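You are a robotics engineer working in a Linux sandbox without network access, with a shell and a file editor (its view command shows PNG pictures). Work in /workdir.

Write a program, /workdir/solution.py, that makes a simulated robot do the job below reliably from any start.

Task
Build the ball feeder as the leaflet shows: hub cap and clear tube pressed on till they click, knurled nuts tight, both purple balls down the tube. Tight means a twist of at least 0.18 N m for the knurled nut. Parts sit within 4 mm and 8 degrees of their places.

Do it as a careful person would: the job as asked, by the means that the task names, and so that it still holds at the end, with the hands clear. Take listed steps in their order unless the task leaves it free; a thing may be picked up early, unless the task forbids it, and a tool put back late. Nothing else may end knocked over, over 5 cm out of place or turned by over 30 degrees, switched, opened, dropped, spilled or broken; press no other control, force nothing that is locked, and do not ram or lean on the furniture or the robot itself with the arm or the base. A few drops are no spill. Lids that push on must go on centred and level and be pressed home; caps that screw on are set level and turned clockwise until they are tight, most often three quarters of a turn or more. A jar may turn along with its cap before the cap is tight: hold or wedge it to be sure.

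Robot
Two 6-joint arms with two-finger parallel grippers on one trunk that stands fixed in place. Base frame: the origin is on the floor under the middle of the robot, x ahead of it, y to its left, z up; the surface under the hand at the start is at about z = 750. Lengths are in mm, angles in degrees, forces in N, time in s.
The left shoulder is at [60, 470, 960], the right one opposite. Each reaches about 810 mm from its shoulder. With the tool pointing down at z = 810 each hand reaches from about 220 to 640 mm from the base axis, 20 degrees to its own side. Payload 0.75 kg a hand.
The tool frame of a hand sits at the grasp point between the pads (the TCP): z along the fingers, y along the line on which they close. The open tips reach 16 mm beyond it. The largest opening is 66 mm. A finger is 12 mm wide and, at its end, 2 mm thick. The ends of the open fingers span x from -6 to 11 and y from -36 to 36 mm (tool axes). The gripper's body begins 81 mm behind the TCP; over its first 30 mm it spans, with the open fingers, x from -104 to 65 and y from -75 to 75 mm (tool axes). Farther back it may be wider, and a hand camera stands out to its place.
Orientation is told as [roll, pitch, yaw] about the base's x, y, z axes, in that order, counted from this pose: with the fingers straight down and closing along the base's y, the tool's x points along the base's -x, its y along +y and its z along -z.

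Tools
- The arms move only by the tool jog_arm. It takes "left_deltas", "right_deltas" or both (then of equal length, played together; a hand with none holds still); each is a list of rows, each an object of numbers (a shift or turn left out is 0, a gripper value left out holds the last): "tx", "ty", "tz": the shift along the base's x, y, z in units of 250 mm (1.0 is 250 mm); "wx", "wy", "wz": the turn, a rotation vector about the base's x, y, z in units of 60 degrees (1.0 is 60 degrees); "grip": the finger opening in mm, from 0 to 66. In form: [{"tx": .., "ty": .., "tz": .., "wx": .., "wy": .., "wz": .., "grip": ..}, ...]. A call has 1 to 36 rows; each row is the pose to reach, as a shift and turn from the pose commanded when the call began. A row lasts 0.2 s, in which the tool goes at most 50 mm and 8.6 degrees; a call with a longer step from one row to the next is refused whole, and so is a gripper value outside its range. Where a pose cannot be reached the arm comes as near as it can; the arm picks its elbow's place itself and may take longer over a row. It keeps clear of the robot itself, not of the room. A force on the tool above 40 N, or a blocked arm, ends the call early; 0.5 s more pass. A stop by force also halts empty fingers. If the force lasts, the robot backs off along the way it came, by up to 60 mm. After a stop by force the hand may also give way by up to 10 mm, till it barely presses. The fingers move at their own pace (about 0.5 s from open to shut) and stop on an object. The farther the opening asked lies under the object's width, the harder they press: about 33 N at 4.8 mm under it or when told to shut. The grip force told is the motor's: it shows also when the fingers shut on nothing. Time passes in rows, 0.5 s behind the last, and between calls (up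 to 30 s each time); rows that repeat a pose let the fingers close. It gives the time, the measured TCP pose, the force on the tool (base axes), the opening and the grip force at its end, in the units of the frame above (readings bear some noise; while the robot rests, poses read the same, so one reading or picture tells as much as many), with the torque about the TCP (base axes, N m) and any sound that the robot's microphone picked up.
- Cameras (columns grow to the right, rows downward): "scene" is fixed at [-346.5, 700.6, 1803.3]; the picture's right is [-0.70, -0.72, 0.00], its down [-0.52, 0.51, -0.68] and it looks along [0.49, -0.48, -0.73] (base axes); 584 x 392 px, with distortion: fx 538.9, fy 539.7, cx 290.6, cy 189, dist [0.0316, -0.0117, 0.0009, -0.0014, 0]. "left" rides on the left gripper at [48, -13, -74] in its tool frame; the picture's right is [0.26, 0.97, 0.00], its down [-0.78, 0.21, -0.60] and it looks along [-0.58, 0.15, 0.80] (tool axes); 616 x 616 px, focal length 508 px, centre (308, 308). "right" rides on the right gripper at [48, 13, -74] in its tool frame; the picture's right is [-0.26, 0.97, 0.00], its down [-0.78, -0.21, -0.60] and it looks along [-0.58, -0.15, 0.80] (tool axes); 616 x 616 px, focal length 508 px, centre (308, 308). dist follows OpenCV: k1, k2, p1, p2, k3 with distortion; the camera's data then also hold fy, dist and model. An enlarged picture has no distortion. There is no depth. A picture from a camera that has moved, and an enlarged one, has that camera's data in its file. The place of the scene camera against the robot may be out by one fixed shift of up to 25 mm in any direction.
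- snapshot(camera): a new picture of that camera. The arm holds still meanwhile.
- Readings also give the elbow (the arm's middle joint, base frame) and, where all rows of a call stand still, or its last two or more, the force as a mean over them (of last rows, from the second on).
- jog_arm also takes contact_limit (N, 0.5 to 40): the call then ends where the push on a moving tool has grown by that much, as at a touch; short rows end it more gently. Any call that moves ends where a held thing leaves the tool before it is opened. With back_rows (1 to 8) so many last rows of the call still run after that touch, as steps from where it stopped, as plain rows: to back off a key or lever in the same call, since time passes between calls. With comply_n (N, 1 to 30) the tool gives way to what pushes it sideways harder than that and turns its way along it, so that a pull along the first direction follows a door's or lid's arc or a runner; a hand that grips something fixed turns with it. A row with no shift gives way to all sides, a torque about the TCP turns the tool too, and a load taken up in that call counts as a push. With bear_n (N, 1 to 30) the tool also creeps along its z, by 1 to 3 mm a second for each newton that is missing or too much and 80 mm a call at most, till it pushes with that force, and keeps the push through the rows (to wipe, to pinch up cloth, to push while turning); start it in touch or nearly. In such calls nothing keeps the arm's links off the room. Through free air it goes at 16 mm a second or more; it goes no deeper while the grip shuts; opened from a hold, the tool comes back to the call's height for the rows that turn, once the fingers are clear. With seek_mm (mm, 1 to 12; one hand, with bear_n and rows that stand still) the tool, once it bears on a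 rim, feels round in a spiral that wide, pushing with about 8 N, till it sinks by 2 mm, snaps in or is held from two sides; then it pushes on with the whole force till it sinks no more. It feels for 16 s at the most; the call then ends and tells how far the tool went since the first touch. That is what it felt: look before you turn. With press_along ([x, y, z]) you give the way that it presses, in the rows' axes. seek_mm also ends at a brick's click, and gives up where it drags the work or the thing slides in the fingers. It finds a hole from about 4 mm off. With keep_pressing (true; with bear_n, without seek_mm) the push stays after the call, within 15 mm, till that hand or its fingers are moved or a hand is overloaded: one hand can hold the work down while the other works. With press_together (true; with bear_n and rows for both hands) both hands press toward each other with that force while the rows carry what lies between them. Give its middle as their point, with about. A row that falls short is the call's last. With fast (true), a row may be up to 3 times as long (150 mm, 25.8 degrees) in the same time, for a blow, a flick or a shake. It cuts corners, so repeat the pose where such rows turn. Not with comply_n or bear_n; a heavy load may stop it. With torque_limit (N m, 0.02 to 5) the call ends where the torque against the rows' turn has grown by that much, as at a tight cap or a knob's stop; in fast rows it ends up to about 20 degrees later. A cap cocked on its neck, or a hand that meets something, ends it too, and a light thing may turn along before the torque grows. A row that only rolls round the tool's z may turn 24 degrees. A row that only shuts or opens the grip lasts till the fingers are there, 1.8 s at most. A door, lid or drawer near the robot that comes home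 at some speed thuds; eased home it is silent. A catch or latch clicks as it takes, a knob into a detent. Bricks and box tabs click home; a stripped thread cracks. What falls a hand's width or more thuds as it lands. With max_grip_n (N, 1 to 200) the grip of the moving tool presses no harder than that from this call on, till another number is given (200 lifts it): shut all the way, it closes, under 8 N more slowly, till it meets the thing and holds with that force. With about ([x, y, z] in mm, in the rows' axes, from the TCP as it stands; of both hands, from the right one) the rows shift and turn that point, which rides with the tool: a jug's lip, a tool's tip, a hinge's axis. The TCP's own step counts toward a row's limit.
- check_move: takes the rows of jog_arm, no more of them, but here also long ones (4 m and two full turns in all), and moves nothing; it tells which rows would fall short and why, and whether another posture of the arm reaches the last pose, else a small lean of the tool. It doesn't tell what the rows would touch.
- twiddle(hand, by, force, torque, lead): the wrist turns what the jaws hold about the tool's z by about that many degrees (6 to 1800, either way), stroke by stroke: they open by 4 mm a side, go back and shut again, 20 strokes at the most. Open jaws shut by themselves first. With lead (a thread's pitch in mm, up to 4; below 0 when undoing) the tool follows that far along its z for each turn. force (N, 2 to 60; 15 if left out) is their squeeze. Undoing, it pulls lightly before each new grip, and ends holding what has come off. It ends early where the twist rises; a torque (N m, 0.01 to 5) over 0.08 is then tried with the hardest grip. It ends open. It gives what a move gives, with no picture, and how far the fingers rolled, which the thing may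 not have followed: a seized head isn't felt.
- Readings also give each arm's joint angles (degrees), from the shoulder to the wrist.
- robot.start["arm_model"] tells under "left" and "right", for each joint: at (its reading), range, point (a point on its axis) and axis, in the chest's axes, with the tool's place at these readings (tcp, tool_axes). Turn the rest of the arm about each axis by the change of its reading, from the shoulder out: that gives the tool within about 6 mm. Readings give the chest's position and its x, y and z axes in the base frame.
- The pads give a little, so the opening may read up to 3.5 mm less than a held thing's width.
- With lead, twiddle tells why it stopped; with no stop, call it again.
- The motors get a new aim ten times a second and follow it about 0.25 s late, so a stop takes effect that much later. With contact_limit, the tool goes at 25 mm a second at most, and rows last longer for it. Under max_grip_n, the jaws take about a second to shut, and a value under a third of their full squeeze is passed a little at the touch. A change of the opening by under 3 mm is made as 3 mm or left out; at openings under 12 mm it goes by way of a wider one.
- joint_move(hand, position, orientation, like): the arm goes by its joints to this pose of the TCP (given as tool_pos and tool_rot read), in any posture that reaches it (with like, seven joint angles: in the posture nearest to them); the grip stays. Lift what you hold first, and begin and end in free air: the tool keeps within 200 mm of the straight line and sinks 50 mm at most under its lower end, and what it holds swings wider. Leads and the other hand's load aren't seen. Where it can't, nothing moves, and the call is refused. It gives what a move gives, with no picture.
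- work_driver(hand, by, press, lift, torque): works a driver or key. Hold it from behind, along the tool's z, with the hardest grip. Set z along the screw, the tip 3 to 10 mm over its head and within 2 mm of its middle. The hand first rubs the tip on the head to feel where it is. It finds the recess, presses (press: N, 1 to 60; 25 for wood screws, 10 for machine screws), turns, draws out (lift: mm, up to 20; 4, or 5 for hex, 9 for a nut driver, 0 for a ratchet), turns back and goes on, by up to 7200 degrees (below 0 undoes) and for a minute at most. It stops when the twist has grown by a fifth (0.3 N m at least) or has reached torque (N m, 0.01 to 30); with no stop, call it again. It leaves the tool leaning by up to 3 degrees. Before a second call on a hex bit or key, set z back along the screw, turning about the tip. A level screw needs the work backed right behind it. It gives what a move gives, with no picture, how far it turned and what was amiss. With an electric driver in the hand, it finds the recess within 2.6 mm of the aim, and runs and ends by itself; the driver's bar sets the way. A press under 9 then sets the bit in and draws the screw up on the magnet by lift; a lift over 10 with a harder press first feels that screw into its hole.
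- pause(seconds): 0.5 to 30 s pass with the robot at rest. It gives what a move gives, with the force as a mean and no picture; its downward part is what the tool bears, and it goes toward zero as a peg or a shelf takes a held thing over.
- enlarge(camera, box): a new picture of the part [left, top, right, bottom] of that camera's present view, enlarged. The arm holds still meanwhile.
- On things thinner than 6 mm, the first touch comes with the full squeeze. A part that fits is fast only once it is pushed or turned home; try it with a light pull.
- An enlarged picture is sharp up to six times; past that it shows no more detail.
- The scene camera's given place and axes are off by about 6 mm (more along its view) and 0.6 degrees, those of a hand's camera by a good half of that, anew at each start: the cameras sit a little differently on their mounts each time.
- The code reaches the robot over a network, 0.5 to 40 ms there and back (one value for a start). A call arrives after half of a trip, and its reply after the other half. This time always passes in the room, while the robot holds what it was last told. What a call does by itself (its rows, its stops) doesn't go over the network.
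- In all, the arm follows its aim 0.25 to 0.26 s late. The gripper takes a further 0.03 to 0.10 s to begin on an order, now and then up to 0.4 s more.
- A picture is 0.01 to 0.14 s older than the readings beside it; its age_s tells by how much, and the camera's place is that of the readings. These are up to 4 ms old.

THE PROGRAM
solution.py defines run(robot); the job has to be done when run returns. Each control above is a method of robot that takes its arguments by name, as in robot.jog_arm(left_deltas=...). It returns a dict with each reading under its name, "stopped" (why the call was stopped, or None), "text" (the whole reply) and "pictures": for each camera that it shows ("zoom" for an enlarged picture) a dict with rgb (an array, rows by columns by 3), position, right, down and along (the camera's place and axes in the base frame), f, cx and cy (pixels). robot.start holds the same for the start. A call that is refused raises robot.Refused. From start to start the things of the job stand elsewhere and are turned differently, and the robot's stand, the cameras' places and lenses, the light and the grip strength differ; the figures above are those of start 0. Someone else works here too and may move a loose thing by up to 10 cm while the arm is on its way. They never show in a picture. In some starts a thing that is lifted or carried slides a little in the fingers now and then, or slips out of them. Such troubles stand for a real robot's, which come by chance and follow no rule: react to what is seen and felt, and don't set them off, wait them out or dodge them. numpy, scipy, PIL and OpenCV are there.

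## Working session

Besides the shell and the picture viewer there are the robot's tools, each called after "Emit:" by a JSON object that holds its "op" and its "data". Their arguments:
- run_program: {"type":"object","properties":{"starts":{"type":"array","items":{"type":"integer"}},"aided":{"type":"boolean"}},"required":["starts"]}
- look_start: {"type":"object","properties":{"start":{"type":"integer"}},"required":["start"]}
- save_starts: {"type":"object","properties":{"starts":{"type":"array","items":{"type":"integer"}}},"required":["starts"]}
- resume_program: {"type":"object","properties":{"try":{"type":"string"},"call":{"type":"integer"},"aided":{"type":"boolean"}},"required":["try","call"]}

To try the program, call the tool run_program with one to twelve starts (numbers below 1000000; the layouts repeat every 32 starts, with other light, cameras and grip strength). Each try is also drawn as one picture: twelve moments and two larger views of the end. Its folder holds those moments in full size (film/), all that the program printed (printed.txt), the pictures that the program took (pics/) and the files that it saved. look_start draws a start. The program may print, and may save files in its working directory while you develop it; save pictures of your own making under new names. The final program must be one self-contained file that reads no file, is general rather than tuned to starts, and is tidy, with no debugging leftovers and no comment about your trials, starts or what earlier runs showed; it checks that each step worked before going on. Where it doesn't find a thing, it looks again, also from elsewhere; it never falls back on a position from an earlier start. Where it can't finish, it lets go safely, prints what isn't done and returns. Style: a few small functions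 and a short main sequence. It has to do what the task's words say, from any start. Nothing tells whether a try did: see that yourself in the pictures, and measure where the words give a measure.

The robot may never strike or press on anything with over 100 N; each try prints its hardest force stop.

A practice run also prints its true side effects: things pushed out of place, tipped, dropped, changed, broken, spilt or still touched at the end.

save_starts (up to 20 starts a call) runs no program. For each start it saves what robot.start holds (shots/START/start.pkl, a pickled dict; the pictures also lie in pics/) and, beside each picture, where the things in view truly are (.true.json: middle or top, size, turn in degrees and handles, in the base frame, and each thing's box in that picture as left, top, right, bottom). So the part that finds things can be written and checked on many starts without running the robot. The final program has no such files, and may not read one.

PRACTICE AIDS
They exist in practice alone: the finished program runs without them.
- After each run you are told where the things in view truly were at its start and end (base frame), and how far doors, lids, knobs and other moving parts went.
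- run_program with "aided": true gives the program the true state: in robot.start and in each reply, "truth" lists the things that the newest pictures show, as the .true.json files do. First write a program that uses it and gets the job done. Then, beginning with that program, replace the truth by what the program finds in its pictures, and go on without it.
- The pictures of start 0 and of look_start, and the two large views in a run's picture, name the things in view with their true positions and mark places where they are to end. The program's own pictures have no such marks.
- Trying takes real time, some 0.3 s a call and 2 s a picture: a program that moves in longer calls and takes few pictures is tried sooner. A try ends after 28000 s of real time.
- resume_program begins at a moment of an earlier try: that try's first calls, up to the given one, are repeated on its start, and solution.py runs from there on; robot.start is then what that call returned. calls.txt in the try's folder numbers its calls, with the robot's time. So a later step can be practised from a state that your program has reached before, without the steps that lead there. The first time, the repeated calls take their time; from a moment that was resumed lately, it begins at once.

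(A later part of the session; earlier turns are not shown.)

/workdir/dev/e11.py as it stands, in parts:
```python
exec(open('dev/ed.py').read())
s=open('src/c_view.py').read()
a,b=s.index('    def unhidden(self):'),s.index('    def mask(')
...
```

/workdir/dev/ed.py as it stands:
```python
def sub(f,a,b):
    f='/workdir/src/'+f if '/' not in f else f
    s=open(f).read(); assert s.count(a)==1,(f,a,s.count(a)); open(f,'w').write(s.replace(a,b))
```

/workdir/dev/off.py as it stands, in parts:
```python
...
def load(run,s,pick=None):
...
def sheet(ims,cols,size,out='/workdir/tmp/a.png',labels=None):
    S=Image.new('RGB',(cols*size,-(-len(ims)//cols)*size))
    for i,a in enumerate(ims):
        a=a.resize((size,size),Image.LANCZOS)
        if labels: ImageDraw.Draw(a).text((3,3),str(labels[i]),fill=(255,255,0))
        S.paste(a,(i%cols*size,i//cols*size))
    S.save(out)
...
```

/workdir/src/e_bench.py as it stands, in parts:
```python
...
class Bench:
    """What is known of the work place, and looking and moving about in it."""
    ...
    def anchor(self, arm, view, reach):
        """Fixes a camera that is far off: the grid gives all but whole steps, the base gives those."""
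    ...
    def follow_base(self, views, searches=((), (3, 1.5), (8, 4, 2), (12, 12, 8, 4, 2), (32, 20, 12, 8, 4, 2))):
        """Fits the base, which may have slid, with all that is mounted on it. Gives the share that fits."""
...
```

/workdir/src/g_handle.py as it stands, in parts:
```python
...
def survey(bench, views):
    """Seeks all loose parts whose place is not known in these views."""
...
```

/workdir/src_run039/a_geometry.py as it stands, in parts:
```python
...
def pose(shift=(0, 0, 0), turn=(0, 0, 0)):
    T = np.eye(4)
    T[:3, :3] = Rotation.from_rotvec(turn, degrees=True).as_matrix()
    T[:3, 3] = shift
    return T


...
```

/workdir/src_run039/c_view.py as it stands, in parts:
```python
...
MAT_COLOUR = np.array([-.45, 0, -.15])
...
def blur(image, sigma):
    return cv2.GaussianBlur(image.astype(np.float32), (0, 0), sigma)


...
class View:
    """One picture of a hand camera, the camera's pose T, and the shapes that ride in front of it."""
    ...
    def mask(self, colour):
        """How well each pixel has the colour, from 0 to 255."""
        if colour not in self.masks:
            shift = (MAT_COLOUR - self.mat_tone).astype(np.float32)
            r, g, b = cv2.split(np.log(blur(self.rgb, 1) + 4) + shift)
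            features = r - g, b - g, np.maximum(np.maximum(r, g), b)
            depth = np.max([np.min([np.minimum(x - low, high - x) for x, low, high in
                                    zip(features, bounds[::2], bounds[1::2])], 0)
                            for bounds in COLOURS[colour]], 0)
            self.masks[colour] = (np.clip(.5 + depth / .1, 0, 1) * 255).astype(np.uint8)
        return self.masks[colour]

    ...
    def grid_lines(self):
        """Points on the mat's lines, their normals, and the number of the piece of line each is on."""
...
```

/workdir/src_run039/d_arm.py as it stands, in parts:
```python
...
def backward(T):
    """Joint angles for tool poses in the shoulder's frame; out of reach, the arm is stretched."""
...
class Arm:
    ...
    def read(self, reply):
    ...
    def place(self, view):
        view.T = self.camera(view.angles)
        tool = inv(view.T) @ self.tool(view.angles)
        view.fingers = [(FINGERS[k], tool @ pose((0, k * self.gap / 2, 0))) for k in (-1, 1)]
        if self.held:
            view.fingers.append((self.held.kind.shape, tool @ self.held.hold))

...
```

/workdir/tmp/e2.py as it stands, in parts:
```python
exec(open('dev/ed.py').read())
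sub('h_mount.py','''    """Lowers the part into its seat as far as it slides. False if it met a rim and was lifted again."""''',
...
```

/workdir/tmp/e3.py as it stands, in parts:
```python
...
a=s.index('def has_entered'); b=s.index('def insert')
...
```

Emit:
{"op": "run_program", "data": {"starts": [28,29,30,31,100,137]}}

```text
start 28: the program ran to its end; ended at 1308 s after 732 calls; force stops 0; side effects: none; picture: runs/039_start28/film.png
truly, at the start (base frame, mm): servo middle [456.0, 292.0, 760.0], turned -139.0 degrees; ball chute middle [397.0, 63.0, 771.0], turned 13.0 degrees; shelf plate middle [475.0, -310.0, 767.0], turned -90.0 degrees; pocket wheel middle [440.0, 170.0, 772.0], turned -78.0 degrees; tube bridge middle [349.0, -435.0, 771.0], turned -164.0 degrees; purple ball middle [267.0, -59.0, 766.0], turned -159.0 degrees; purple ball middle [349.0, -127.0, 766.0], turned 120.0 degrees; knurled nut middle [276.0, -316.0, 764.0], turned -22.0 degrees; knurled nut middle [425.0, -246.0, 764.0], turned -170.0 degrees; hub cap middle [440.0, 58.0, 764.0], turned 170.0 degrees; clear tube middle [344.0, -52.0, 770.0], turned -15.0 degrees; green work board middle [390.0, -90.0, 757.0], turned -90.0 degrees; feeder base middle [440.0, -90.0, 807.0], turned -90.0 degrees; ball feeder leaflet middle [622.0, -120.0, 883.0], turned -90.0 degrees; craft stick middle [545.0, -500.0, 751.0], turned -78.0 degrees
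truly, at the end (base frame, mm): ball chute middle [418.0, -123.0, 789.0], turned -88.0 degrees; shelf plate middle [471.0, -84.0, 810.0], turned 92.0 degrees; pocket wheel middle [439.0, -85.0, 829.0], turned -178.0 degrees; tube bridge middle [471.0, -83.0, 830.0], turned 92.0 degrees; purple ball middle [471.0, -84.0, 841.0], turned 172.0 degrees; knurled nut middle [474.0, -146.0, 848.0], turned 69.0 degrees; knurled nut middle [469.0, -22.0, 848.0], turned 27.0 degrees; hub cap middle [439.0, -85.0, 851.0], turned -53.0 degrees; clear tube middle [471.0, -83.0, 867.0], turned 139.0 degrees; left shift key middle [638.0, 396.0, 854.0], slid to -0.0 (shut 0.0, open 2.0); caps key middle [655.0, 412.0, 854.0], slid to -0.0 (shut 0.0, open 2.0); craft stick middle [545.0, -500.0, 751.0], turned -78.0 degrees; space key middle [675.0, 304.0, 854.0], slid to -0.0 (shut 0.0, open 2.0); pencil middle [530.0, 540.0, 754.0], turned -70.0 degrees; green ball middle [589.0, -587.0, 769.0], turned 90.0 degrees; yellow ball middle [582.0, -606.0, 769.0], turned -90.0 degrees
truly, parts that move: left shift key slides from 0 (shut) to 2 (open) mm: -0 at the start, -0 to -0 on the way, -0 at the end; caps key slides from 0 (shut) to 2 (open) mm: -0 at the start, -0 to -0 on the way, -0 at the end; carrying handle turns from 0 (shut) to 90 (open) degrees: 0 at the start, 0 to 0 on the way, 0 at the end; ctrl key slides from 0 (shut) to 2 (open) mm: -0 at the start, -0 to -0 on the way, -0 at the end; fn key slides from 0 (shut) to 2 (open) mm: -0 at the start, -0 to -0 on the way, -0 at the end; alt key slides from 0 (shut) to 2 (open) mm: -0 at the start, -0 to -0 on the way, -0 at the end; Z key slides from 0 (shut) to 2 (open) mm: -0 at the start, -0 to -0 on the way, -0 at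 the end; space key slides from 0 (shut) to 2 (open) mm: -0 at the start, -0 to -0 on the way, -0 at the end
wheel: the wheel is not where it was
The ball feeder is built.

start 29: the program ran to its end; ended at 1593 s after 863 calls; force stops 0; side effects: none; picture: runs/039_start29/film.png
truly, at the start (base frame, mm): servo middle [267.0, -45.0, 795.0], turned 23.0 degrees; ball chute middle [333.0, 61.0, 771.0], turned -61.0 degrees; shelf plate middle [425.0, -310.0, 767.0], turned -90.0 degrees; pocket wheel middle [391.0, 243.0, 772.0], turned -79.0 degrees; tube bridge middle [352.0, -310.0, 774.0], turned -90.0 degrees; purple ball middle [221.0, 49.0, 766.0], turned -44.0 degrees; purple ball middle [325.0, 163.0, 766.0], turned -40.0 degrees; knurled nut middle [305.0, -385.0, 764.0], turned 165.0 degrees; knurled nut middle [257.0, -152.0, 764.0], turned -37.0 degrees; hub cap middle [385.0, -208.0, 764.0], turned -37.0 degrees; clear tube middle [222.0, -414.0, 770.0], turned 60.0 degrees; feeder base middle [390.0, -90.0, 807.0], turned -90.0 degrees; green work board middle [340.0, -90.0, 757.0], turned -90.0 degrees; ball feeder leaflet middle [572.0, -120.0, 883.0], turned -90.0 degrees; craft stick middle [495.0, -500.0, 751.0], turned -78.0 degrees; carrying handle middle [627.0, 242.0, 793.0], turned to 0.0 degrees (shut 0.0, open 90.0)
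truly, at the end (base frame, mm): servo middle [396.0, -78.0, 813.0], turned -92.0 degrees; ball chute middle [373.0, -124.0, 789.0], turned -92.0 degrees; shelf plate middle [427.0, -88.0, 810.0], turned 88.0 degrees; pocket wheel middle [395.0, -88.0, 829.0], turned 178.0 degrees; tube bridge middle [427.0, -89.0, 830.0], turned 88.0 degrees; purple ball middle [428.0, -89.0, 841.0], turned -128.0 degrees; knurled nut middle [426.0, -150.0, 848.0], turned 24.0 degrees; knurled nut middle [429.0, -27.0, 848.0], turned 107.0 degrees; hub cap middle [395.0, -88.0, 851.0], turned 161.0 degrees; clear tube middle [427.0, -89.0, 867.0], turned 124.0 degrees; ctrl key middle [565.0, 390.0, 854.0], slid to -0.0 (shut 0.0, open 2.0); fn key middle [577.0, 373.0, 854.0], slid to -0.0 (shut 0.0, open 2.0); left shift key middle [588.0, 396.0, 854.0], slid to -0.0 (shut 0.0, open 2.0); alt key middle [589.0, 356.0, 854.0], slid to -0.0 (shut 0.0, open 2.0); caps key middle [604.0, 413.0, 854.0], slid to -0.0 (shut 0.0, open 2.0); Z key middle [604.0, 374.0, 854.0], slid to -0.0 (shut 0.0, open 2.0)
truly, parts that move: carrying handle turns from 0 (shut) to 90 (open) degrees: 0 at the start, 0 to 0 on the way, 0 at the end; ctrl key slides from 0 (shut) to 2 (open) mm: -0 at the start, -0 to -0 on the way, -0 at the end; fn key slides from 0 (shut) to 2 (open) mm: -0 at the start, -0 to -0 on the way, -0 at the end; alt key slides from 0 (shut) to 2 (open) mm: -0 at the start, -0 to -0 on the way, -0 at the end; left shift key slides from 0 (shut) to 2 (open) mm: -0 at the start, -0 to -0 on the way, -0 at the end; caps key slides from 0 (shut) to 2 (open) mm: -0 at the start, -0 to -0 on the way, -0 at the end; Z key slides from 0 (shut) to 2 (open) mm: -0 at the start, -0 to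 -0 on the way, -0 at the end; space key slides from 0 (shut) to 2 (open) mm: -0 at the start, -0 to -0 on the way, -0 at the end
wheel: the wheel is not where it was
The ball feeder is built.

start 30: the program ran to its end; ended at 49 s after 35 calls; force stops 0; side effects: none; picture: runs/039_start30/film.png
truly, at the start (base frame, mm): servo middle [391.0, 99.0, 795.0], turned 118.0 degrees; ball chute middle [269.0, 29.0, 771.0], turned 177.0 degrees; shelf plate middle [425.0, -260.0, 767.0], turned -90.0 degrees; pocket wheel middle [362.0, 208.0, 772.0], turned 110.0 degrees; tube bridge middle [344.0, -309.0, 774.0], turned 77.0 degrees; purple ball middle [224.0, 188.0, 766.0], turned -60.0 degrees; purple ball middle [222.0, 240.0, 766.0], turned 10.0 degrees; knurled nut middle [226.0, -337.0, 764.0], turned 71.0 degrees; knurled nut middle [278.0, -217.0, 764.0], turned -17.0 degrees; hub cap middle [444.0, 118.0, 764.0], turned 96.0 degrees; clear tube middle [333.0, 116.0, 770.0], turned 17.0 degrees; feeder base middle [390.0, -40.0, 807.0], turned -90.0 degrees; green work board middle [340.0, -40.0, 757.0], turned -90.0 degrees; ball feeder leaflet middle [572.0, -70.0, 883.0], turned -90.0 degrees; craft stick middle [495.0, -450.0, 751.0], turned -78.0 degrees
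truly, at the end (base frame, mm): servo middle [391.0, 99.0, 795.0], turned 118.0 degrees; ball chute middle [269.0, 29.0, 771.0], turned 177.0 degrees; shelf plate middle [425.0, -260.0, 767.0], turned -90.0 degrees; pocket wheel middle [362.0, 208.0, 772.0], turned 110.0 degrees; tube bridge middle [344.0, -309.0, 774.0], turned 77.0 degrees; purple ball middle [224.0, 188.0, 766.0], turned -60.0 degrees; purple ball middle [222.0, 240.0, 766.0], turned 10.0 degrees; knurled nut middle [226.0, -337.0, 764.0], turned 71.0 degrees; knurled nut middle [278.0, -217.0, 764.0], turned -17.0 degrees; hub cap middle [444.0, 118.0, 764.0], turned 96.0 degrees; clear tube middle [333.0, 116.0, 770.0], turned 17.0 degrees; ctrl key middle [565.0, 440.0, 854.0], slid to -0.0 (shut 0.0, open 2.0); fn key middle [577.0, 423.0, 854.0], slid to -0.0 (shut 0.0, open 2.0); alt key middle [589.0, 406.0, 854.0], slid to -0.0 (shut 0.0, open 2.0); left shift key middle [588.0, 446.0, 854.0], slid to -0.0 (shut 0.0, open 2.0); Z key middle [604.0, 424.0, 854.0], slid to -0.0 (shut 0.0, open 2.0)
truly, parts that move: ctrl key slides from 0 (shut) to 2 (open) mm: -0 at the start, -0 to -0 on the way, -0 at the end; fn key slides from 0 (shut) to 2 (open) mm: -0 at the start, -0 to -0 on the way, -0 at the end; alt key slides from 0 (shut) to 2 (open) mm: -0 at the start, -0 to -0 on the way, -0 at the end; left shift key slides from 0 (shut) to 2 (open) mm: -0 at the start, -0 to -0 on the way, -0 at the end; Z key slides from 0 (shut) to 2 (open) mm: -0 at the start, -0 to -0 on the way, -0 at the end
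While looking round: the feeder's base was not found
Not done: servo, chute, shelf, wheel, cap, bridge, nut, nut, tube, ball, ball

start 31: the program ran to its end; ended at 1839 s after 1088 calls; force stops 0; side effects: none; picture: runs/039_start31/film.png
truly, at the start (base frame, mm): servo middle [474.0, 74.0, 795.0], turned 0.0 degrees; ball chute middle [312.0, -117.0, 771.0], turned -109.0 degrees; shelf plate middle [475.0, -360.0, 767.0], turned -90.0 degrees; pocket wheel middle [405.0, 164.0, 772.0], turned -59.0 degrees; tube bridge middle [333.0, -375.0, 774.0], turned -148.0 degrees; purple ball middle [278.0, 41.0, 766.0], turned -26.0 degrees; purple ball middle [265.0, 108.0, 766.0], turned -22.0 degrees; knurled nut middle [392.0, -256.0, 764.0], turned -124.0 degrees; knurled nut middle [298.0, -461.0, 764.0], turned 0.0 degrees; hub cap middle [439.0, 5.0, 764.0], turned 128.0 degrees; clear tube middle [320.0, -290.0, 770.0], turned 4.0 degrees; green work board middle [390.0, -140.0, 757.0], turned -90.0 degrees; feeder base middle [440.0, -140.0, 807.0], turned -90.0 degrees; ball feeder leaflet middle [622.0, -170.0, 883.0], turned -90.0 degrees; craft stick middle [545.0, -550.0, 751.0], turned -78.0 degrees; carrying handle middle [677.0, 192.0, 793.0], turned to 0.0 degrees (shut 0.0, open 90.0)
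truly, at the end (base frame, mm): ball chute middle [421.0, -174.0, 789.0], turned -88.0 degrees; shelf plate middle [474.0, -136.0, 810.0], turned 92.0 degrees; pocket wheel middle [441.0, -136.0, 829.0], turned -178.0 degrees; tube bridge middle [474.0, -136.0, 830.0], turned 92.0 degrees; purple ball middle [474.0, -134.0, 822.0], turned -51.0 degrees; knurled nut middle [472.0, -74.0, 848.0], turned -157.0 degrees; knurled nut middle [475.0, -198.0, 848.0], turned 102.0 degrees; hub cap middle [442.0, -136.0, 851.0], turned -80.0 degrees; clear tube middle [474.0, -136.0, 867.0], turned 116.0 degrees; pencil middle [530.0, 490.0, 754.0], turned -70.0 degrees; craft stick middle [545.0, -550.0, 751.0], turned -78.0 degrees; cardboard sheet middle [370.0, 582.0, 751.0], turned -82.0 degrees; ball feeder leaflet middle [622.0, -170.0, 883.0], turned -90.0 degrees; green ball middle [590.0, -637.0, 769.0], turned 90.0 degrees; yellow ball middle [582.0, -655.0, 769.0], turned -90.0 degrees; blue ball middle [608.0, -645.0, 769.0], turned 90.0 degrees
truly, parts that move: carrying handle turns from 0 (shut) to 90 (open) degrees: 0 at the start, 0 to 0 on the way, 0 at the end; alt key slides from 0 (shut) to 2 (open) mm: -0 at the start, -0 to -0 on the way, -0 at the end; fn key slides from 0 (shut) to 2 (open) mm: -0 at the start, -0 to -0 on the way, -0 at the end; ctrl key slides from 0 (shut) to 2 (open) mm: -0 at the start, -0 to -0 on the way, -0 at the end; space key slides from 0 (shut) to 2 (open) mm: -0 at the start, -0 to -0 on the way, -0 at the end; left shift key slides from 0 (shut) to 2 (open) mm: -0 at the start, -0 to -0 on the way, -0 at the end; Z key slides from 0 (shut) to 2 (open) mm: -0 at the start, -0 to -0 on the way, -0 at the end; caps key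 slides from 0 (shut) to 2 (open) mm: -0 at the start, -0 to -0 on the way, -0 at the end
wheel: the wheel is not where it was
ball: the ball was not found
ball: the ball was not found
ball: the ball was not found
Not done: ball

start 100: the program ran to its end; ended at 1531 s after 839 calls; force stops 0; side effects: none; picture: runs/039_start100/film.png
truly, at the start (base frame, mm): servo middle [269.0, 164.0, 795.0], turned 79.0 degrees; ball chute middle [416.0, 196.0, 771.0], turned 168.0 degrees; shelf plate middle [475.0, -160.0, 767.0], turned -90.0 degrees; pocket wheel middle [450.0, 410.0, 771.0], turned -41.0 degrees; tube bridge middle [274.0, -110.0, 774.0], turned -85.0 degrees; purple ball middle [300.0, 104.0, 766.0], turned 96.0 degrees; purple ball middle [500.0, 181.0, 766.0], turned 77.0 degrees; knurled nut middle [291.0, 13.0, 764.0], turned -61.0 degrees; knurled nut middle [407.0, -238.0, 764.0], turned 22.0 degrees; hub cap middle [337.0, -189.0, 764.0], turned 70.0 degrees; clear tube middle [383.0, -53.0, 770.0], turned 13.0 degrees; green work board middle [390.0, 60.0, 757.0], turned -90.0 degrees; feeder base middle [440.0, 60.0, 807.0], turned -90.0 degrees; ball feeder leaflet middle [622.0, 30.0, 883.0], turned -90.0 degrees; craft stick middle [545.0, -350.0, 751.0], turned -78.0 degrees
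truly, at the end (base frame, mm): servo middle [447.0, 63.0, 813.0], turned -91.0 degrees; ball chute middle [425.0, 17.0, 789.0], turned -91.0 degrees; shelf plate middle [479.0, 53.0, 810.0], turned -91.0 degrees; pocket wheel middle [447.0, 54.0, 829.0], turned 179.0 degrees; tube bridge middle [479.0, 53.0, 830.0], turned 89.0 degrees; purple ball middle [478.0, 53.0, 841.0], turned 143.0 degrees; knurled nut middle [481.0, 115.0, 848.0], turned 113.0 degrees; knurled nut middle [479.0, -9.0, 848.0], turned 165.0 degrees; hub cap middle [447.0, 53.0, 851.0], turned 25.0 degrees; clear tube middle [479.0, 53.0, 867.0], turned -135.0 degrees; space key middle [675.0, 454.0, 854.0], slid to -0.0 (shut 0.0, open 2.0); left shift key middle [638.0, 546.0, 854.0], slid to -0.0 (shut 0.0, open 2.0); Z key middle [654.0, 524.0, 854.0], slid to -0.0 (shut 0.0, open 2.0); X key middle [663.0, 510.0, 854.0], slid to -0.0 (shut 0.0, open 2.0); C key middle [673.0, 496.0, 854.0], slid to -0.0 (shut 0.0, open 2.0); V key middle [683.0, 483.0, 854.0], slid to -0.0 (shut 0.0, open 2.0)
truly, parts that move: Z key slides from 0 (shut) to 2 (open) mm: -0 at the start, -0 to -0 on the way, -0 at the end; X key slides from 0 (shut) to 2 (open) mm: -0 at the start, -0 to -0 on the way, -0 at the end; space key slides from 0 (shut) to 2 (open) mm: -0 at the start, -0 to -0 on the way, -0 at the end; ctrl key slides from 0 (shut) to 2 (open) mm: -0 at the start, -0 to -0 on the way, -0 at the end; fn key slides from 0 (shut) to 2 (open) mm: -0 at the start, -0 to -0 on the way, -0 at the end; alt key slides from 0 (shut) to 2 (open) mm: -0 at the start, -0 to -0 on the way, -0 at the end; left shift key slides from 0 (shut) to 2 (open) mm: -0 at the start, -0 to -0 on the way, -0 at the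 end; carrying handle turns from 0 (shut) to 90 (open) degrees: 0 at the start, 0 to 0 on the way, 0 at the end
The ball feeder is built.

start 137: the program ran to its end; ended at 1384 s after 742 calls; force stops 0; side effects: none; picture: runs/039_start137/film.png
truly, at the start (base frame, mm): servo middle [425.0, 238.0, 795.0], turned -105.0 degrees; ball chute middle [347.0, 194.0, 771.0], turned -163.0 degrees; shelf plate middle [425.0, -160.0, 767.0], turned -90.0 degrees; pocket wheel middle [350.0, 415.0, 770.0], turned 14.0 degrees; tube bridge middle [343.0, -173.0, 774.0], turned -101.0 degrees; purple ball middle [293.0, 150.0, 766.0], turned 43.0 degrees; purple ball middle [294.0, 87.0, 766.0], turned 90.0 degrees; knurled nut middle [229.0, -73.0, 764.0], turned -84.0 degrees; knurled nut middle [276.0, -98.0, 764.0], turned -89.0 degrees; hub cap middle [256.0, 145.0, 764.0], turned 104.0 degrees; clear tube middle [276.0, 254.0, 770.0], turned 51.0 degrees; feeder base middle [390.0, 60.0, 807.0], turned -90.0 degrees; green work board middle [340.0, 60.0, 757.0], turned -90.0 degrees; ball feeder leaflet middle [572.0, 30.0, 883.0], turned -90.0 degrees; craft stick middle [495.0, -350.0, 751.0], turned -78.0 degrees; space key middle [625.0, 455.0, 854.0], slid to -0.0 (shut 0.0, open 2.0)
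truly, at the end (base frame, mm): servo middle [393.0, 69.0, 813.0], turned -91.0 degrees; ball chute middle [371.0, 23.0, 789.0], turned -91.0 degrees; shelf plate middle [425.0, 58.0, 810.0], turned -91.0 degrees; pocket wheel middle [392.0, 59.0, 829.0], turned -91.0 degrees; tube bridge middle [425.0, 59.0, 830.0], turned -91.0 degrees; purple ball middle [425.0, 59.0, 841.0], turned 76.0 degrees; knurled nut middle [426.0, 120.0, 848.0], turned 62.0 degrees; knurled nut middle [424.0, -4.0, 848.0], turned 91.0 degrees; hub cap middle [393.0, 59.0, 851.0], turned -142.0 degrees; clear tube middle [425.0, 59.0, 867.0], turned -170.0 degrees; alt key middle [589.0, 506.0, 854.0], slid to -0.0 (shut 0.0, open 2.0); fn key middle [577.0, 523.0, 854.0], slid to -0.0 (shut 0.0, open 2.0); ctrl key middle [565.0, 540.0, 854.0], slid to -0.0 (shut 0.0, open 2.0); space key middle [625.0, 455.0, 854.0], slid to -0.0 (shut 0.0, open 2.0); X key middle [613.0, 510.0, 854.0], slid to -0.0 (shut 0.0, open 2.0); left shift key middle [588.0, 546.0, 854.0], slid to -0.0 (shut 0.0, open 2.0)
truly, parts that move: space key slides from 0 (shut) to 2 (open) mm: -0 at the start, -0 to -0 on the way, -0 at the end; ctrl key slides from 0 (shut) to 2 (open) mm: -0 at the start, -0 to -0 on the way, -0 at the end; fn key slides from 0 (shut) to 2 (open) mm: -0 at the start, -0 to -0 on the way, -0 at the end; alt key slides from 0 (shut) to 2 (open) mm: -0 at the start, -0 to -0 on the way, -0 at the end; Z key slides from 0 (shut) to 2 (open) mm: -0 at the start, -0 to -0 on the way, -0 at the end; carrying handle turns from 0 (shut) to 90 (open) degrees: 0 at the start, 0 to 0 on the way, 0 at the end; left arrow key slides from 0 (shut) to 2 (open) mm: -0 at the start, -0 to -0 on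 the way, -0 at the end; up arrow key slides from 0 (shut) to 2 (open) mm: -0 at the start, -0 to -0 on the way, -0 at the end
The ball feeder is built.
```

```bash
cd /workdir && export OMP_NUM_THREADS=1 && ls runs/039_start30/pics/*.png | xargs -n1 basename | tr '\n' ' '; python3 - <<'EOF'
exec(open('/workdir/dev/off.py').read())
fs=sorted(glob.glob('runs/039_start30/pics/*t.png'))
sheet([Image.open(f).convert('RGB') for f in fs],5,380,labels=[os.path.basename(f) for f in fs])
for d in sorted(glob.glob('runs/039_start*')):
    fs=sorted(glob.glob(d+'/pics/*.png'),key=os.path.getmtime); print(d,len(fs),time.strftime('%H:%M',time.gmtime(os.path.getmtime(fs[0]))),time.strftime('%H:%M',time.gmtime(os.path.getmtime(d+'/film.png'))))
EOF
```

```text
000_left.png 000_right.png 000_scene.png 003_left.png 006_left.png 008_left.png 011_left.png 013_left.png 016_left.png 018_left.png 021_left.png 023_left.png 027_right.png 029_right.png 032_right.png 034_right.png 037_right.png runs/039_start100 180 00:00 00:00
runs/039_start137 169 00:00 00:00
runs/039_start28 175 00:00 00:00
runs/039_start29 220 00:00 00:00
runs/039_start30 17 00:00 00:00
runs/039_start31 358 00:00 00:00
```

View /workdir/tmp/a.png

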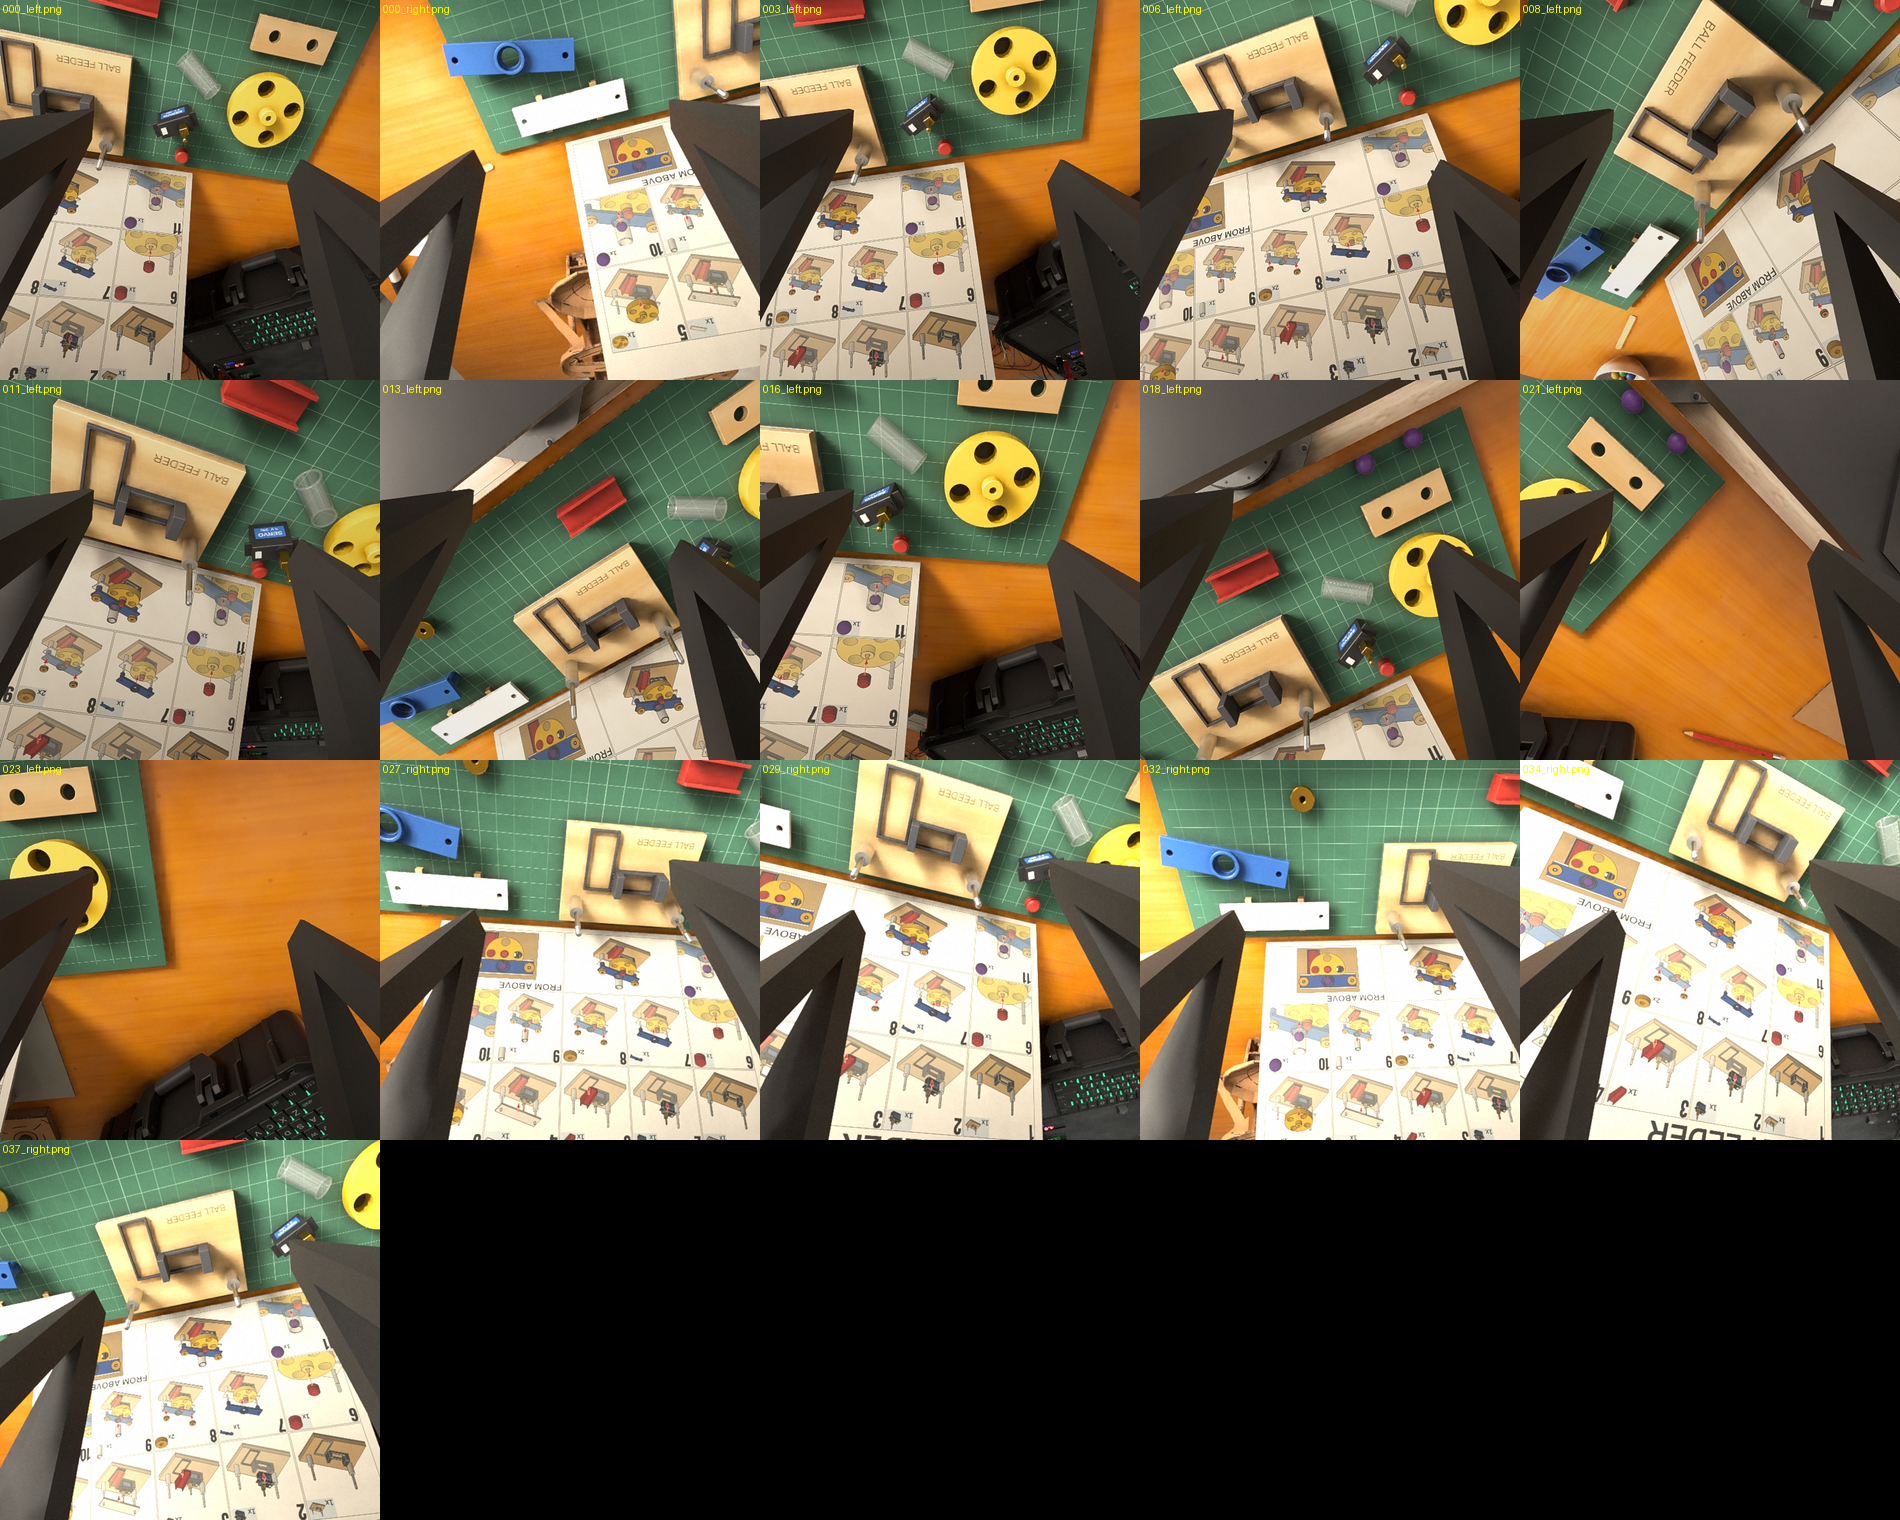

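View /workdir/runs/039_start31/film.png

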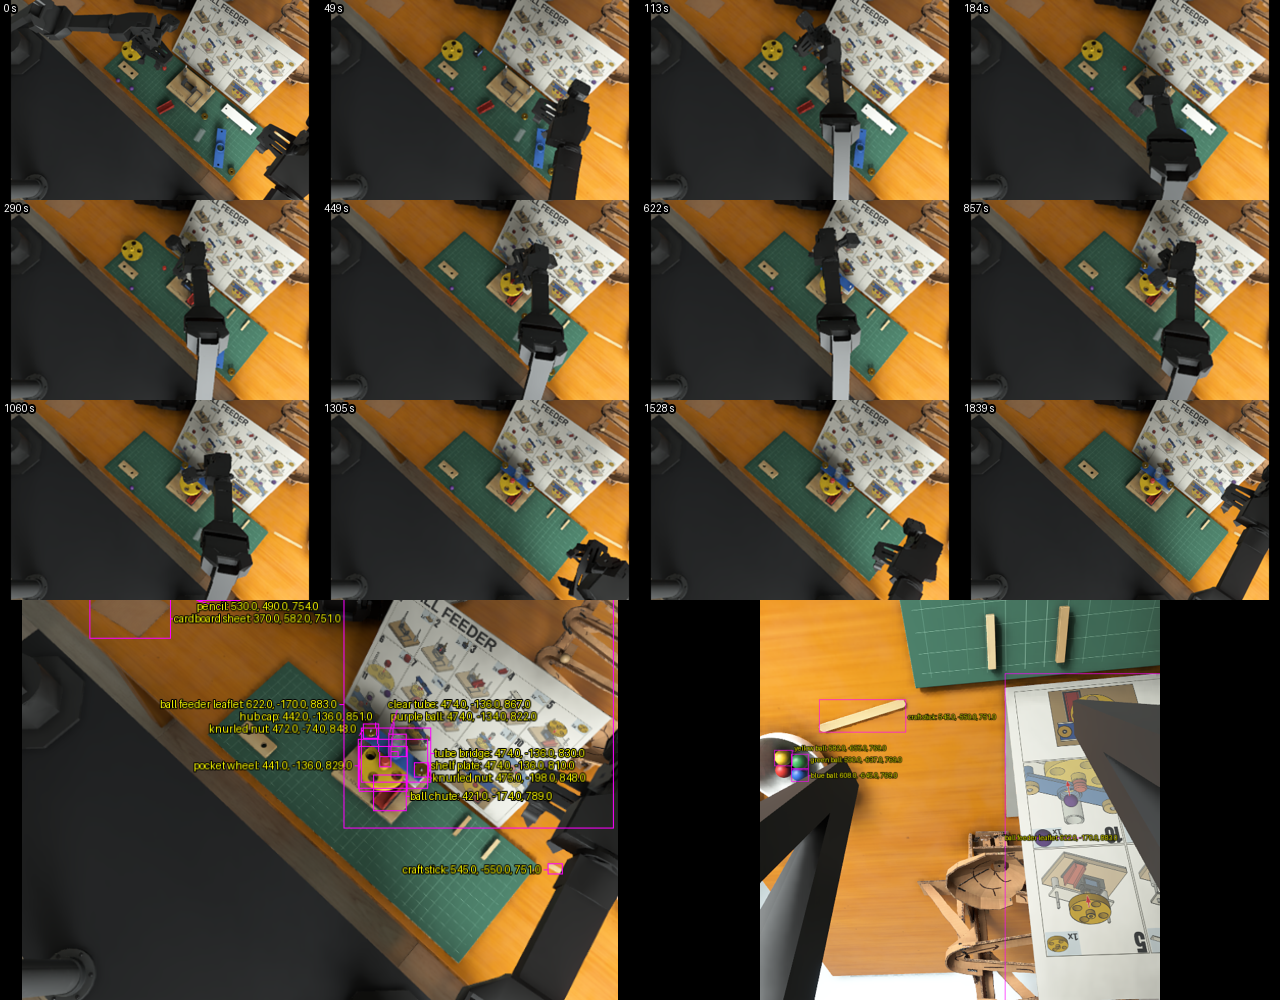

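```bash
cd /workdir && export OMP_NUM_THREADS=1 && cat > dev/t62.py <<'EOF'
exec(open('/workdir/dev/off.py').read())
def pic(f):
    j=json.load(open(f[:-3]+'json')); j['rgb']=np.array(Image.open(f).convert('RGB')); return j
ims=[]
for f in sorted(glob.glob('runs/039_start30/pics/0[23]*_right.png')):
    v=View(pic(f)); L=v.grid_lines(); print(f[-13:],'mat',np.exp(v.mat_tone).round(),v.mat.mean().round(2),len(L[0]))
    ims+=[Image.fromarray(v.mask('wood')).convert('RGB')]
v=View(pic('runs/039_start30/pics/029_right.png'))
for x,y in ((330,100),(350,150),(220,170),(190,110),(380,70),(100,450),(500,380),(30,60),(600,150)):
    c=blur(v.rgb,2)[y,x]; r,g,b=np.log(c+4)+MAT_COLOUR-v.mat_tone; print((x,y),c.round(),'%.2f %.2f %.2f'%(r-g,b-g,max(r,g,b)))
fs=sorted(glob.glob('runs/039_start31/pics/*left.png'),key=lambda f:int(os.path.basename(f).split('_')[0]))
sel=fs[4:8]+fs[-36:-20]
ims+=[Image.open(f).convert('RGB') for f in sel]
sheet(ims,5,380,labels=['']*5+[os.path.basename(f) for f in sel])
EOF
python3 dev/t62.py
```

```text
027_right.png mat [100. 145. 112.] 0.23 3850
029_right.png mat [106. 152. 117.] 0.16 2559
032_right.png mat [103. 148. 115.] 0.26 4533
034_right.png mat [119. 169. 130.] 0.1 1473
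037_right.png mat [103. 149. 114.] 0.24 4185
(330, 100) [255. 240. 158.] -0.03 -0.30 0.47
(350, 150) [239. 200. 134.] 0.09 -0.28 0.38
(220, 170) [254. 253. 178.] -0.09 -0.24 0.53
(190, 110) [188. 160. 123.] 0.06 -0.15 0.14
(380, 70) [252. 248. 199.] -0.07 -0.11 0.51
(100, 450) [37. 31. 26.] 0.07 -0.06 -1.39
(500, 380) [243. 138.  23.] 0.47 -1.55 0.40
(30, 60) [ 91. 130.  99.] -0.43 -0.15 -0.12
(600, 150) [254. 253.  91.] -0.09 -0.88 0.53
```

View /workdir/tmp/a.png

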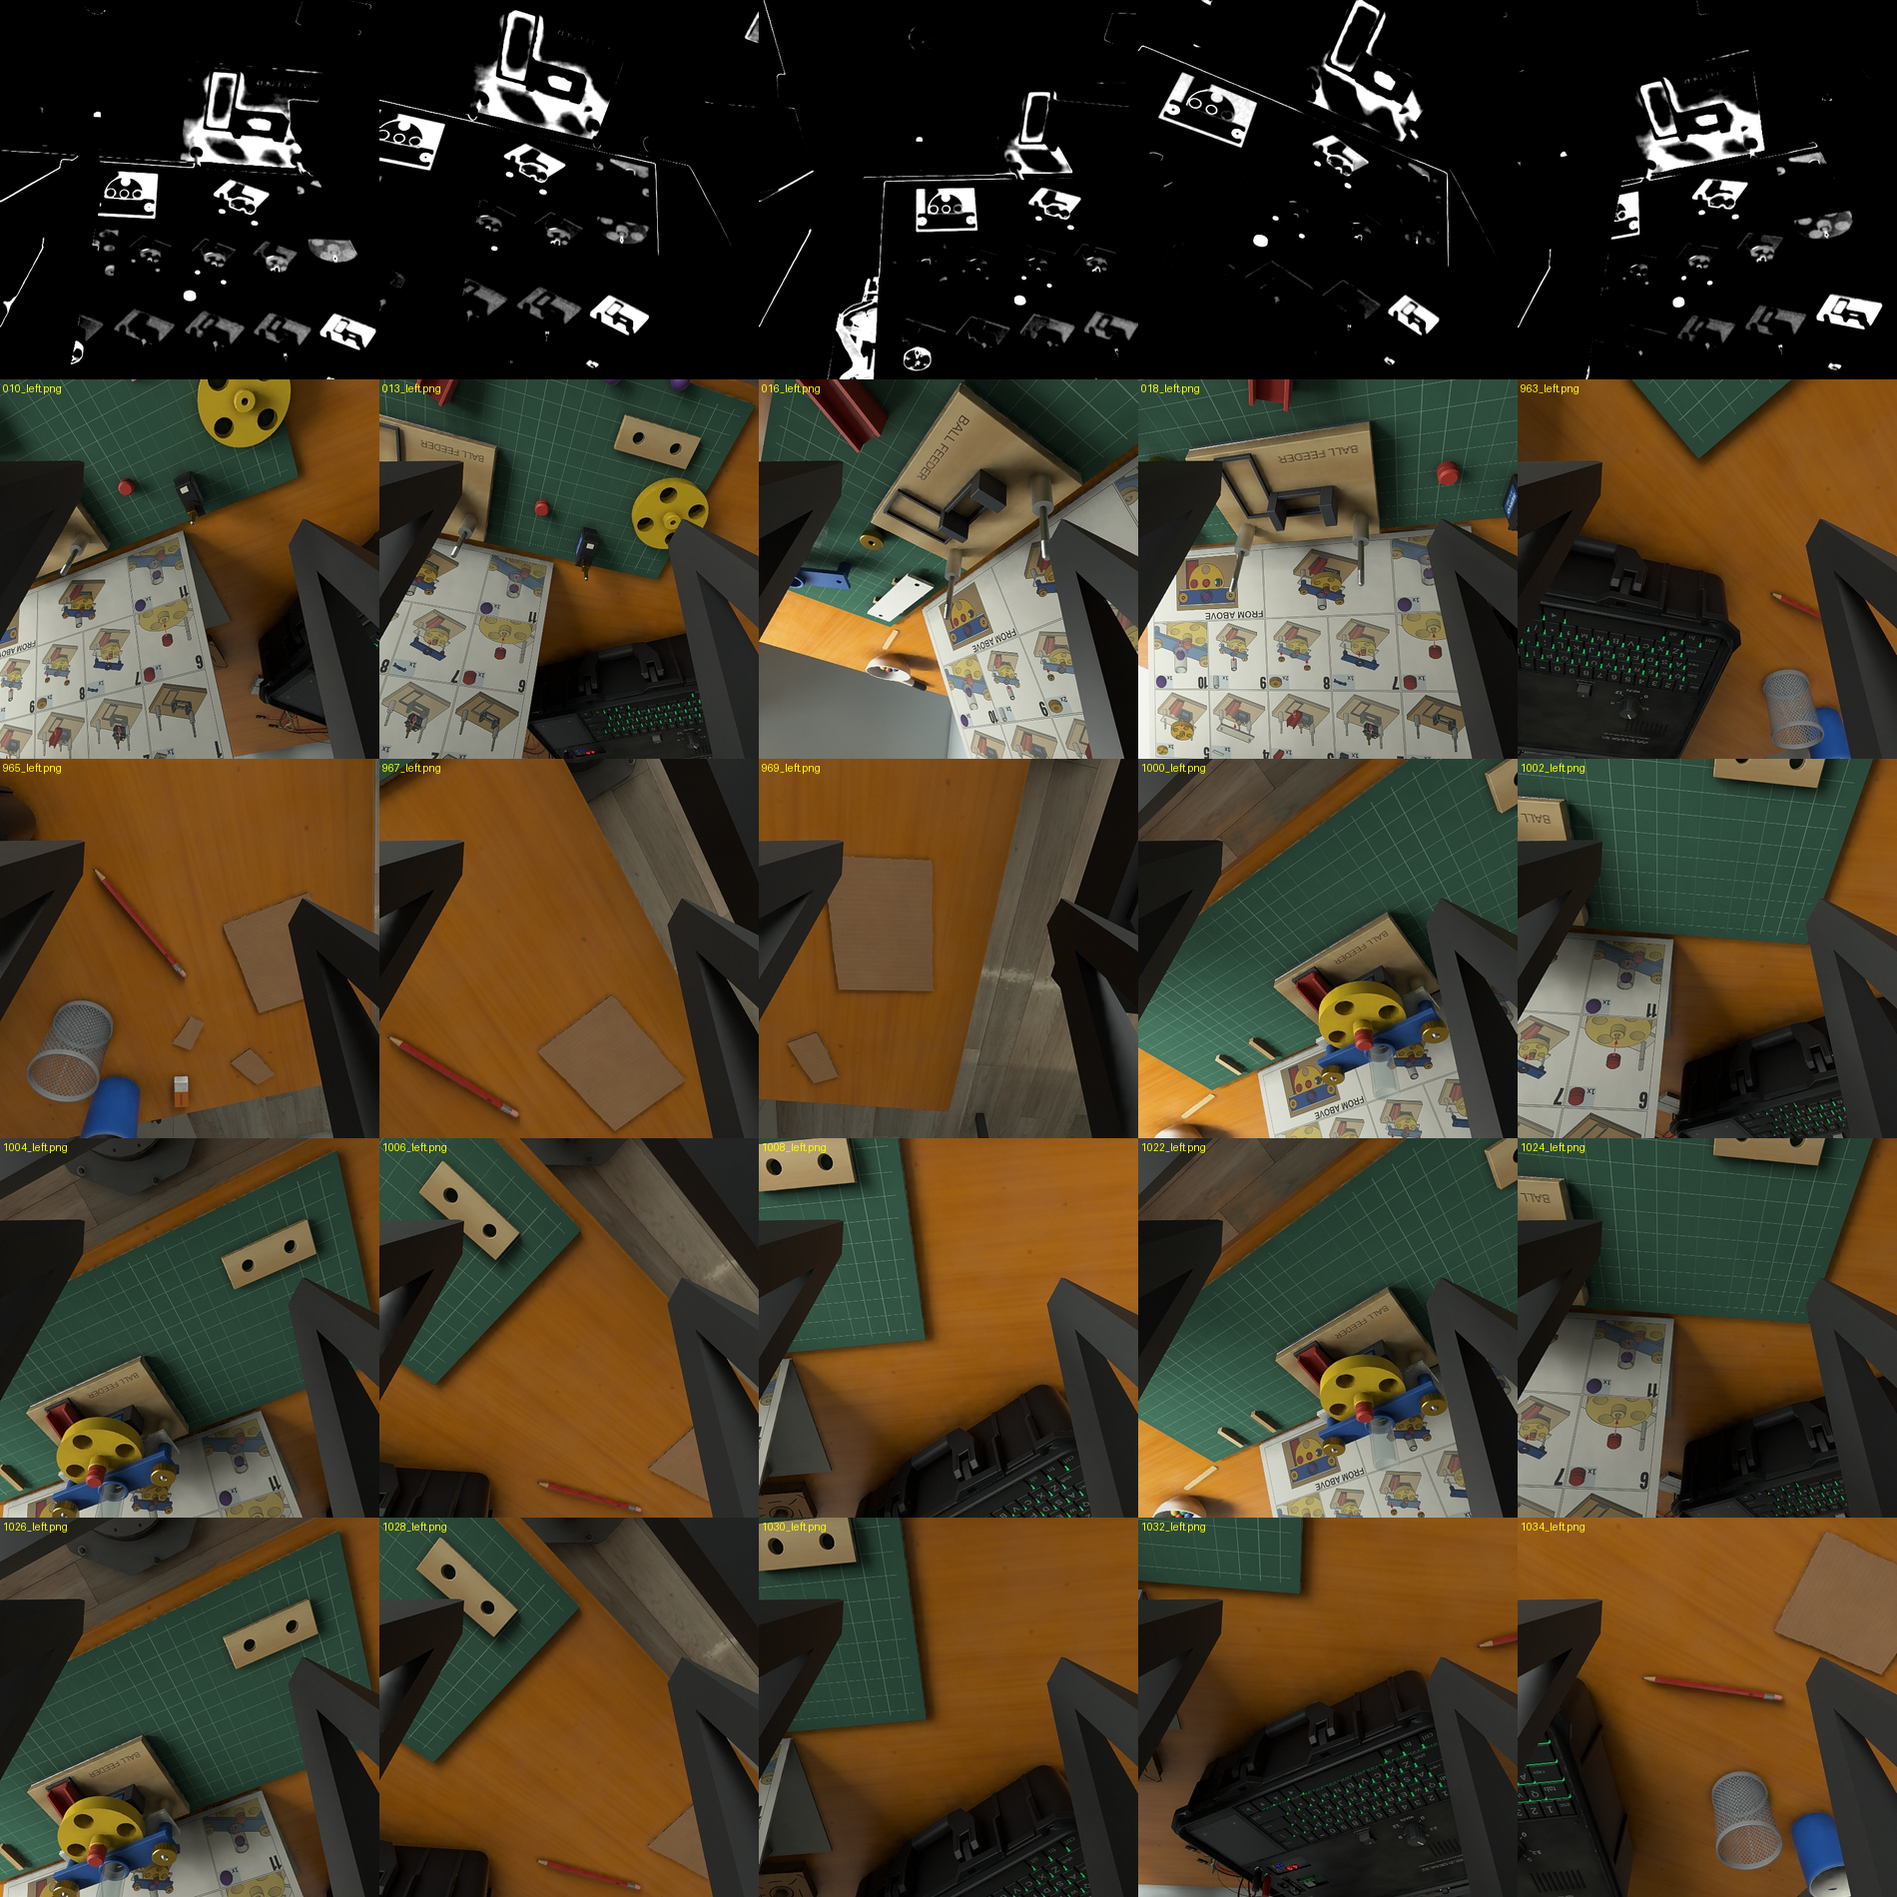

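```bash
cd /workdir && export OMP_NUM_THREADS=1 && python3 - <<'EOF'
exec(open('dev/ed.py').read())
sub('c_view.py','''            r, g, b = cv2.split(np.log(blur(self.rgb, 1) + 4) + shift)
            features = r - g, b - g, np.maximum(np.maximum(r, g), b)
            depth = np.max([np.min([np.minimum(x - low, high - x) for x, low, high in
                                    zip(features, bounds[::2], bounds[1::2])], 0)
''','''            smooth = blur(self.rgb, 1)
            r, g, b = cv2.split(np.log(smooth + 4) + shift)
            features = r - g, b - g, np.maximum(np.maximum(r, g), b)
            unseen = .2 * (smooth[..., 0] > 246), 0, 0  # an overexposed pixel is redder than it reads
            depth = np.max([np.min([np.minimum(x + more - low, high - x) for x, more, low, high in
                                    zip(features, unseen, bounds[::2], bounds[1::2])], 0)
''')
EOF
cat > dev/t63.py <<'EOF'
exec(open('/workdir/dev/off.py').read())
def pic(f):
    j=json.load(open(f[:-3]+'json')); j['rgb']=np.array(Image.open(f).convert('RGB')); return j
class R: pass
r=R(); r.start=pickle.load(open('/workdir/shots/0/start.pkl','rb')); ims=[]; V=[]
b=Bench(r); arm=b.arms[1]
for f in sorted(glob.glob('runs/039_start30/pics/0[23]*_right.png')):
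    b1=Bench(r); a=b1.arms[1]; v=View(pic(f)); v.angles=backward(inv(pose(a.shoulder))@v.given@inv(a.mount)); a.angles=v.angles; a.place(v)
    ok=b1.anchor(a,v,220); print(f[-13:],ok,a.calibration[12:15]); ims.append(Image.fromarray(v.mask('wood')).convert('RGB'))
    if ok: a.place(v); V.append(v)
print(b.follow_base(V)[1]); survey(b,V)
v=V[1]; ims+=[Image.fromarray(v.mask(c)).convert('RGB') for c in ('yellow','red','haze','pale','brass')]
fs=sorted(glob.glob('runs/039_start31/film/*.png'))[:10]
ims+=[Image.open(f).convert('RGB').crop((170,60,330,220)) for f in fs]
sheet(ims,5,300,labels=['']*10+[os.path.basename(f) for f in fs])
EOF
python3 dev/t63.py
```

```text
027_right.png True [-328.12 -435.85  203.4 ]
029_right.png True [-324.43 -438.8   203.31]
032_right.png True [-328.55 -436.48  203.54]
034_right.png True [-325.7  -439.02  203.39]
037_right.png True [-326.37 -433.58  203.33]
   base [ 0.25  0.06 -0.05] at [ 0.25  0.06 -0.05] met 0.83
0.8251914893617022
search wheel 0.77 [-28.7 247.3   1.6] 1 | 0.20 [ 133.  -276.6   -7.9] 0 |
search servo 0.70 [  2.2 140.3  -1.2] 0 | 0.21 [  89.1 -252.6    2.6] 90 |
search chute 0.89 [-121.    68.5    1.3] 0 |
search shelf 0.85 [  33.5 -219.2   11.2] 1 |
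search bridge 0.85 [ -45.5 -269.2   -0.6] 0 |
search cap 0.90 [ 53.9 157.9   0.6] 0 | 0.26 [-122.4   82.7    9. ] 40 |
search nut 0.85 [-111.6 -176.9   -1.4] 0 | 0.21 [  79.5 -297.7    5.9] 90 | 0.14 [122.  212.5   1.2] 90 |
search ball
search tube 0.68 [-73.3 136.3  12.5] 90 |
```

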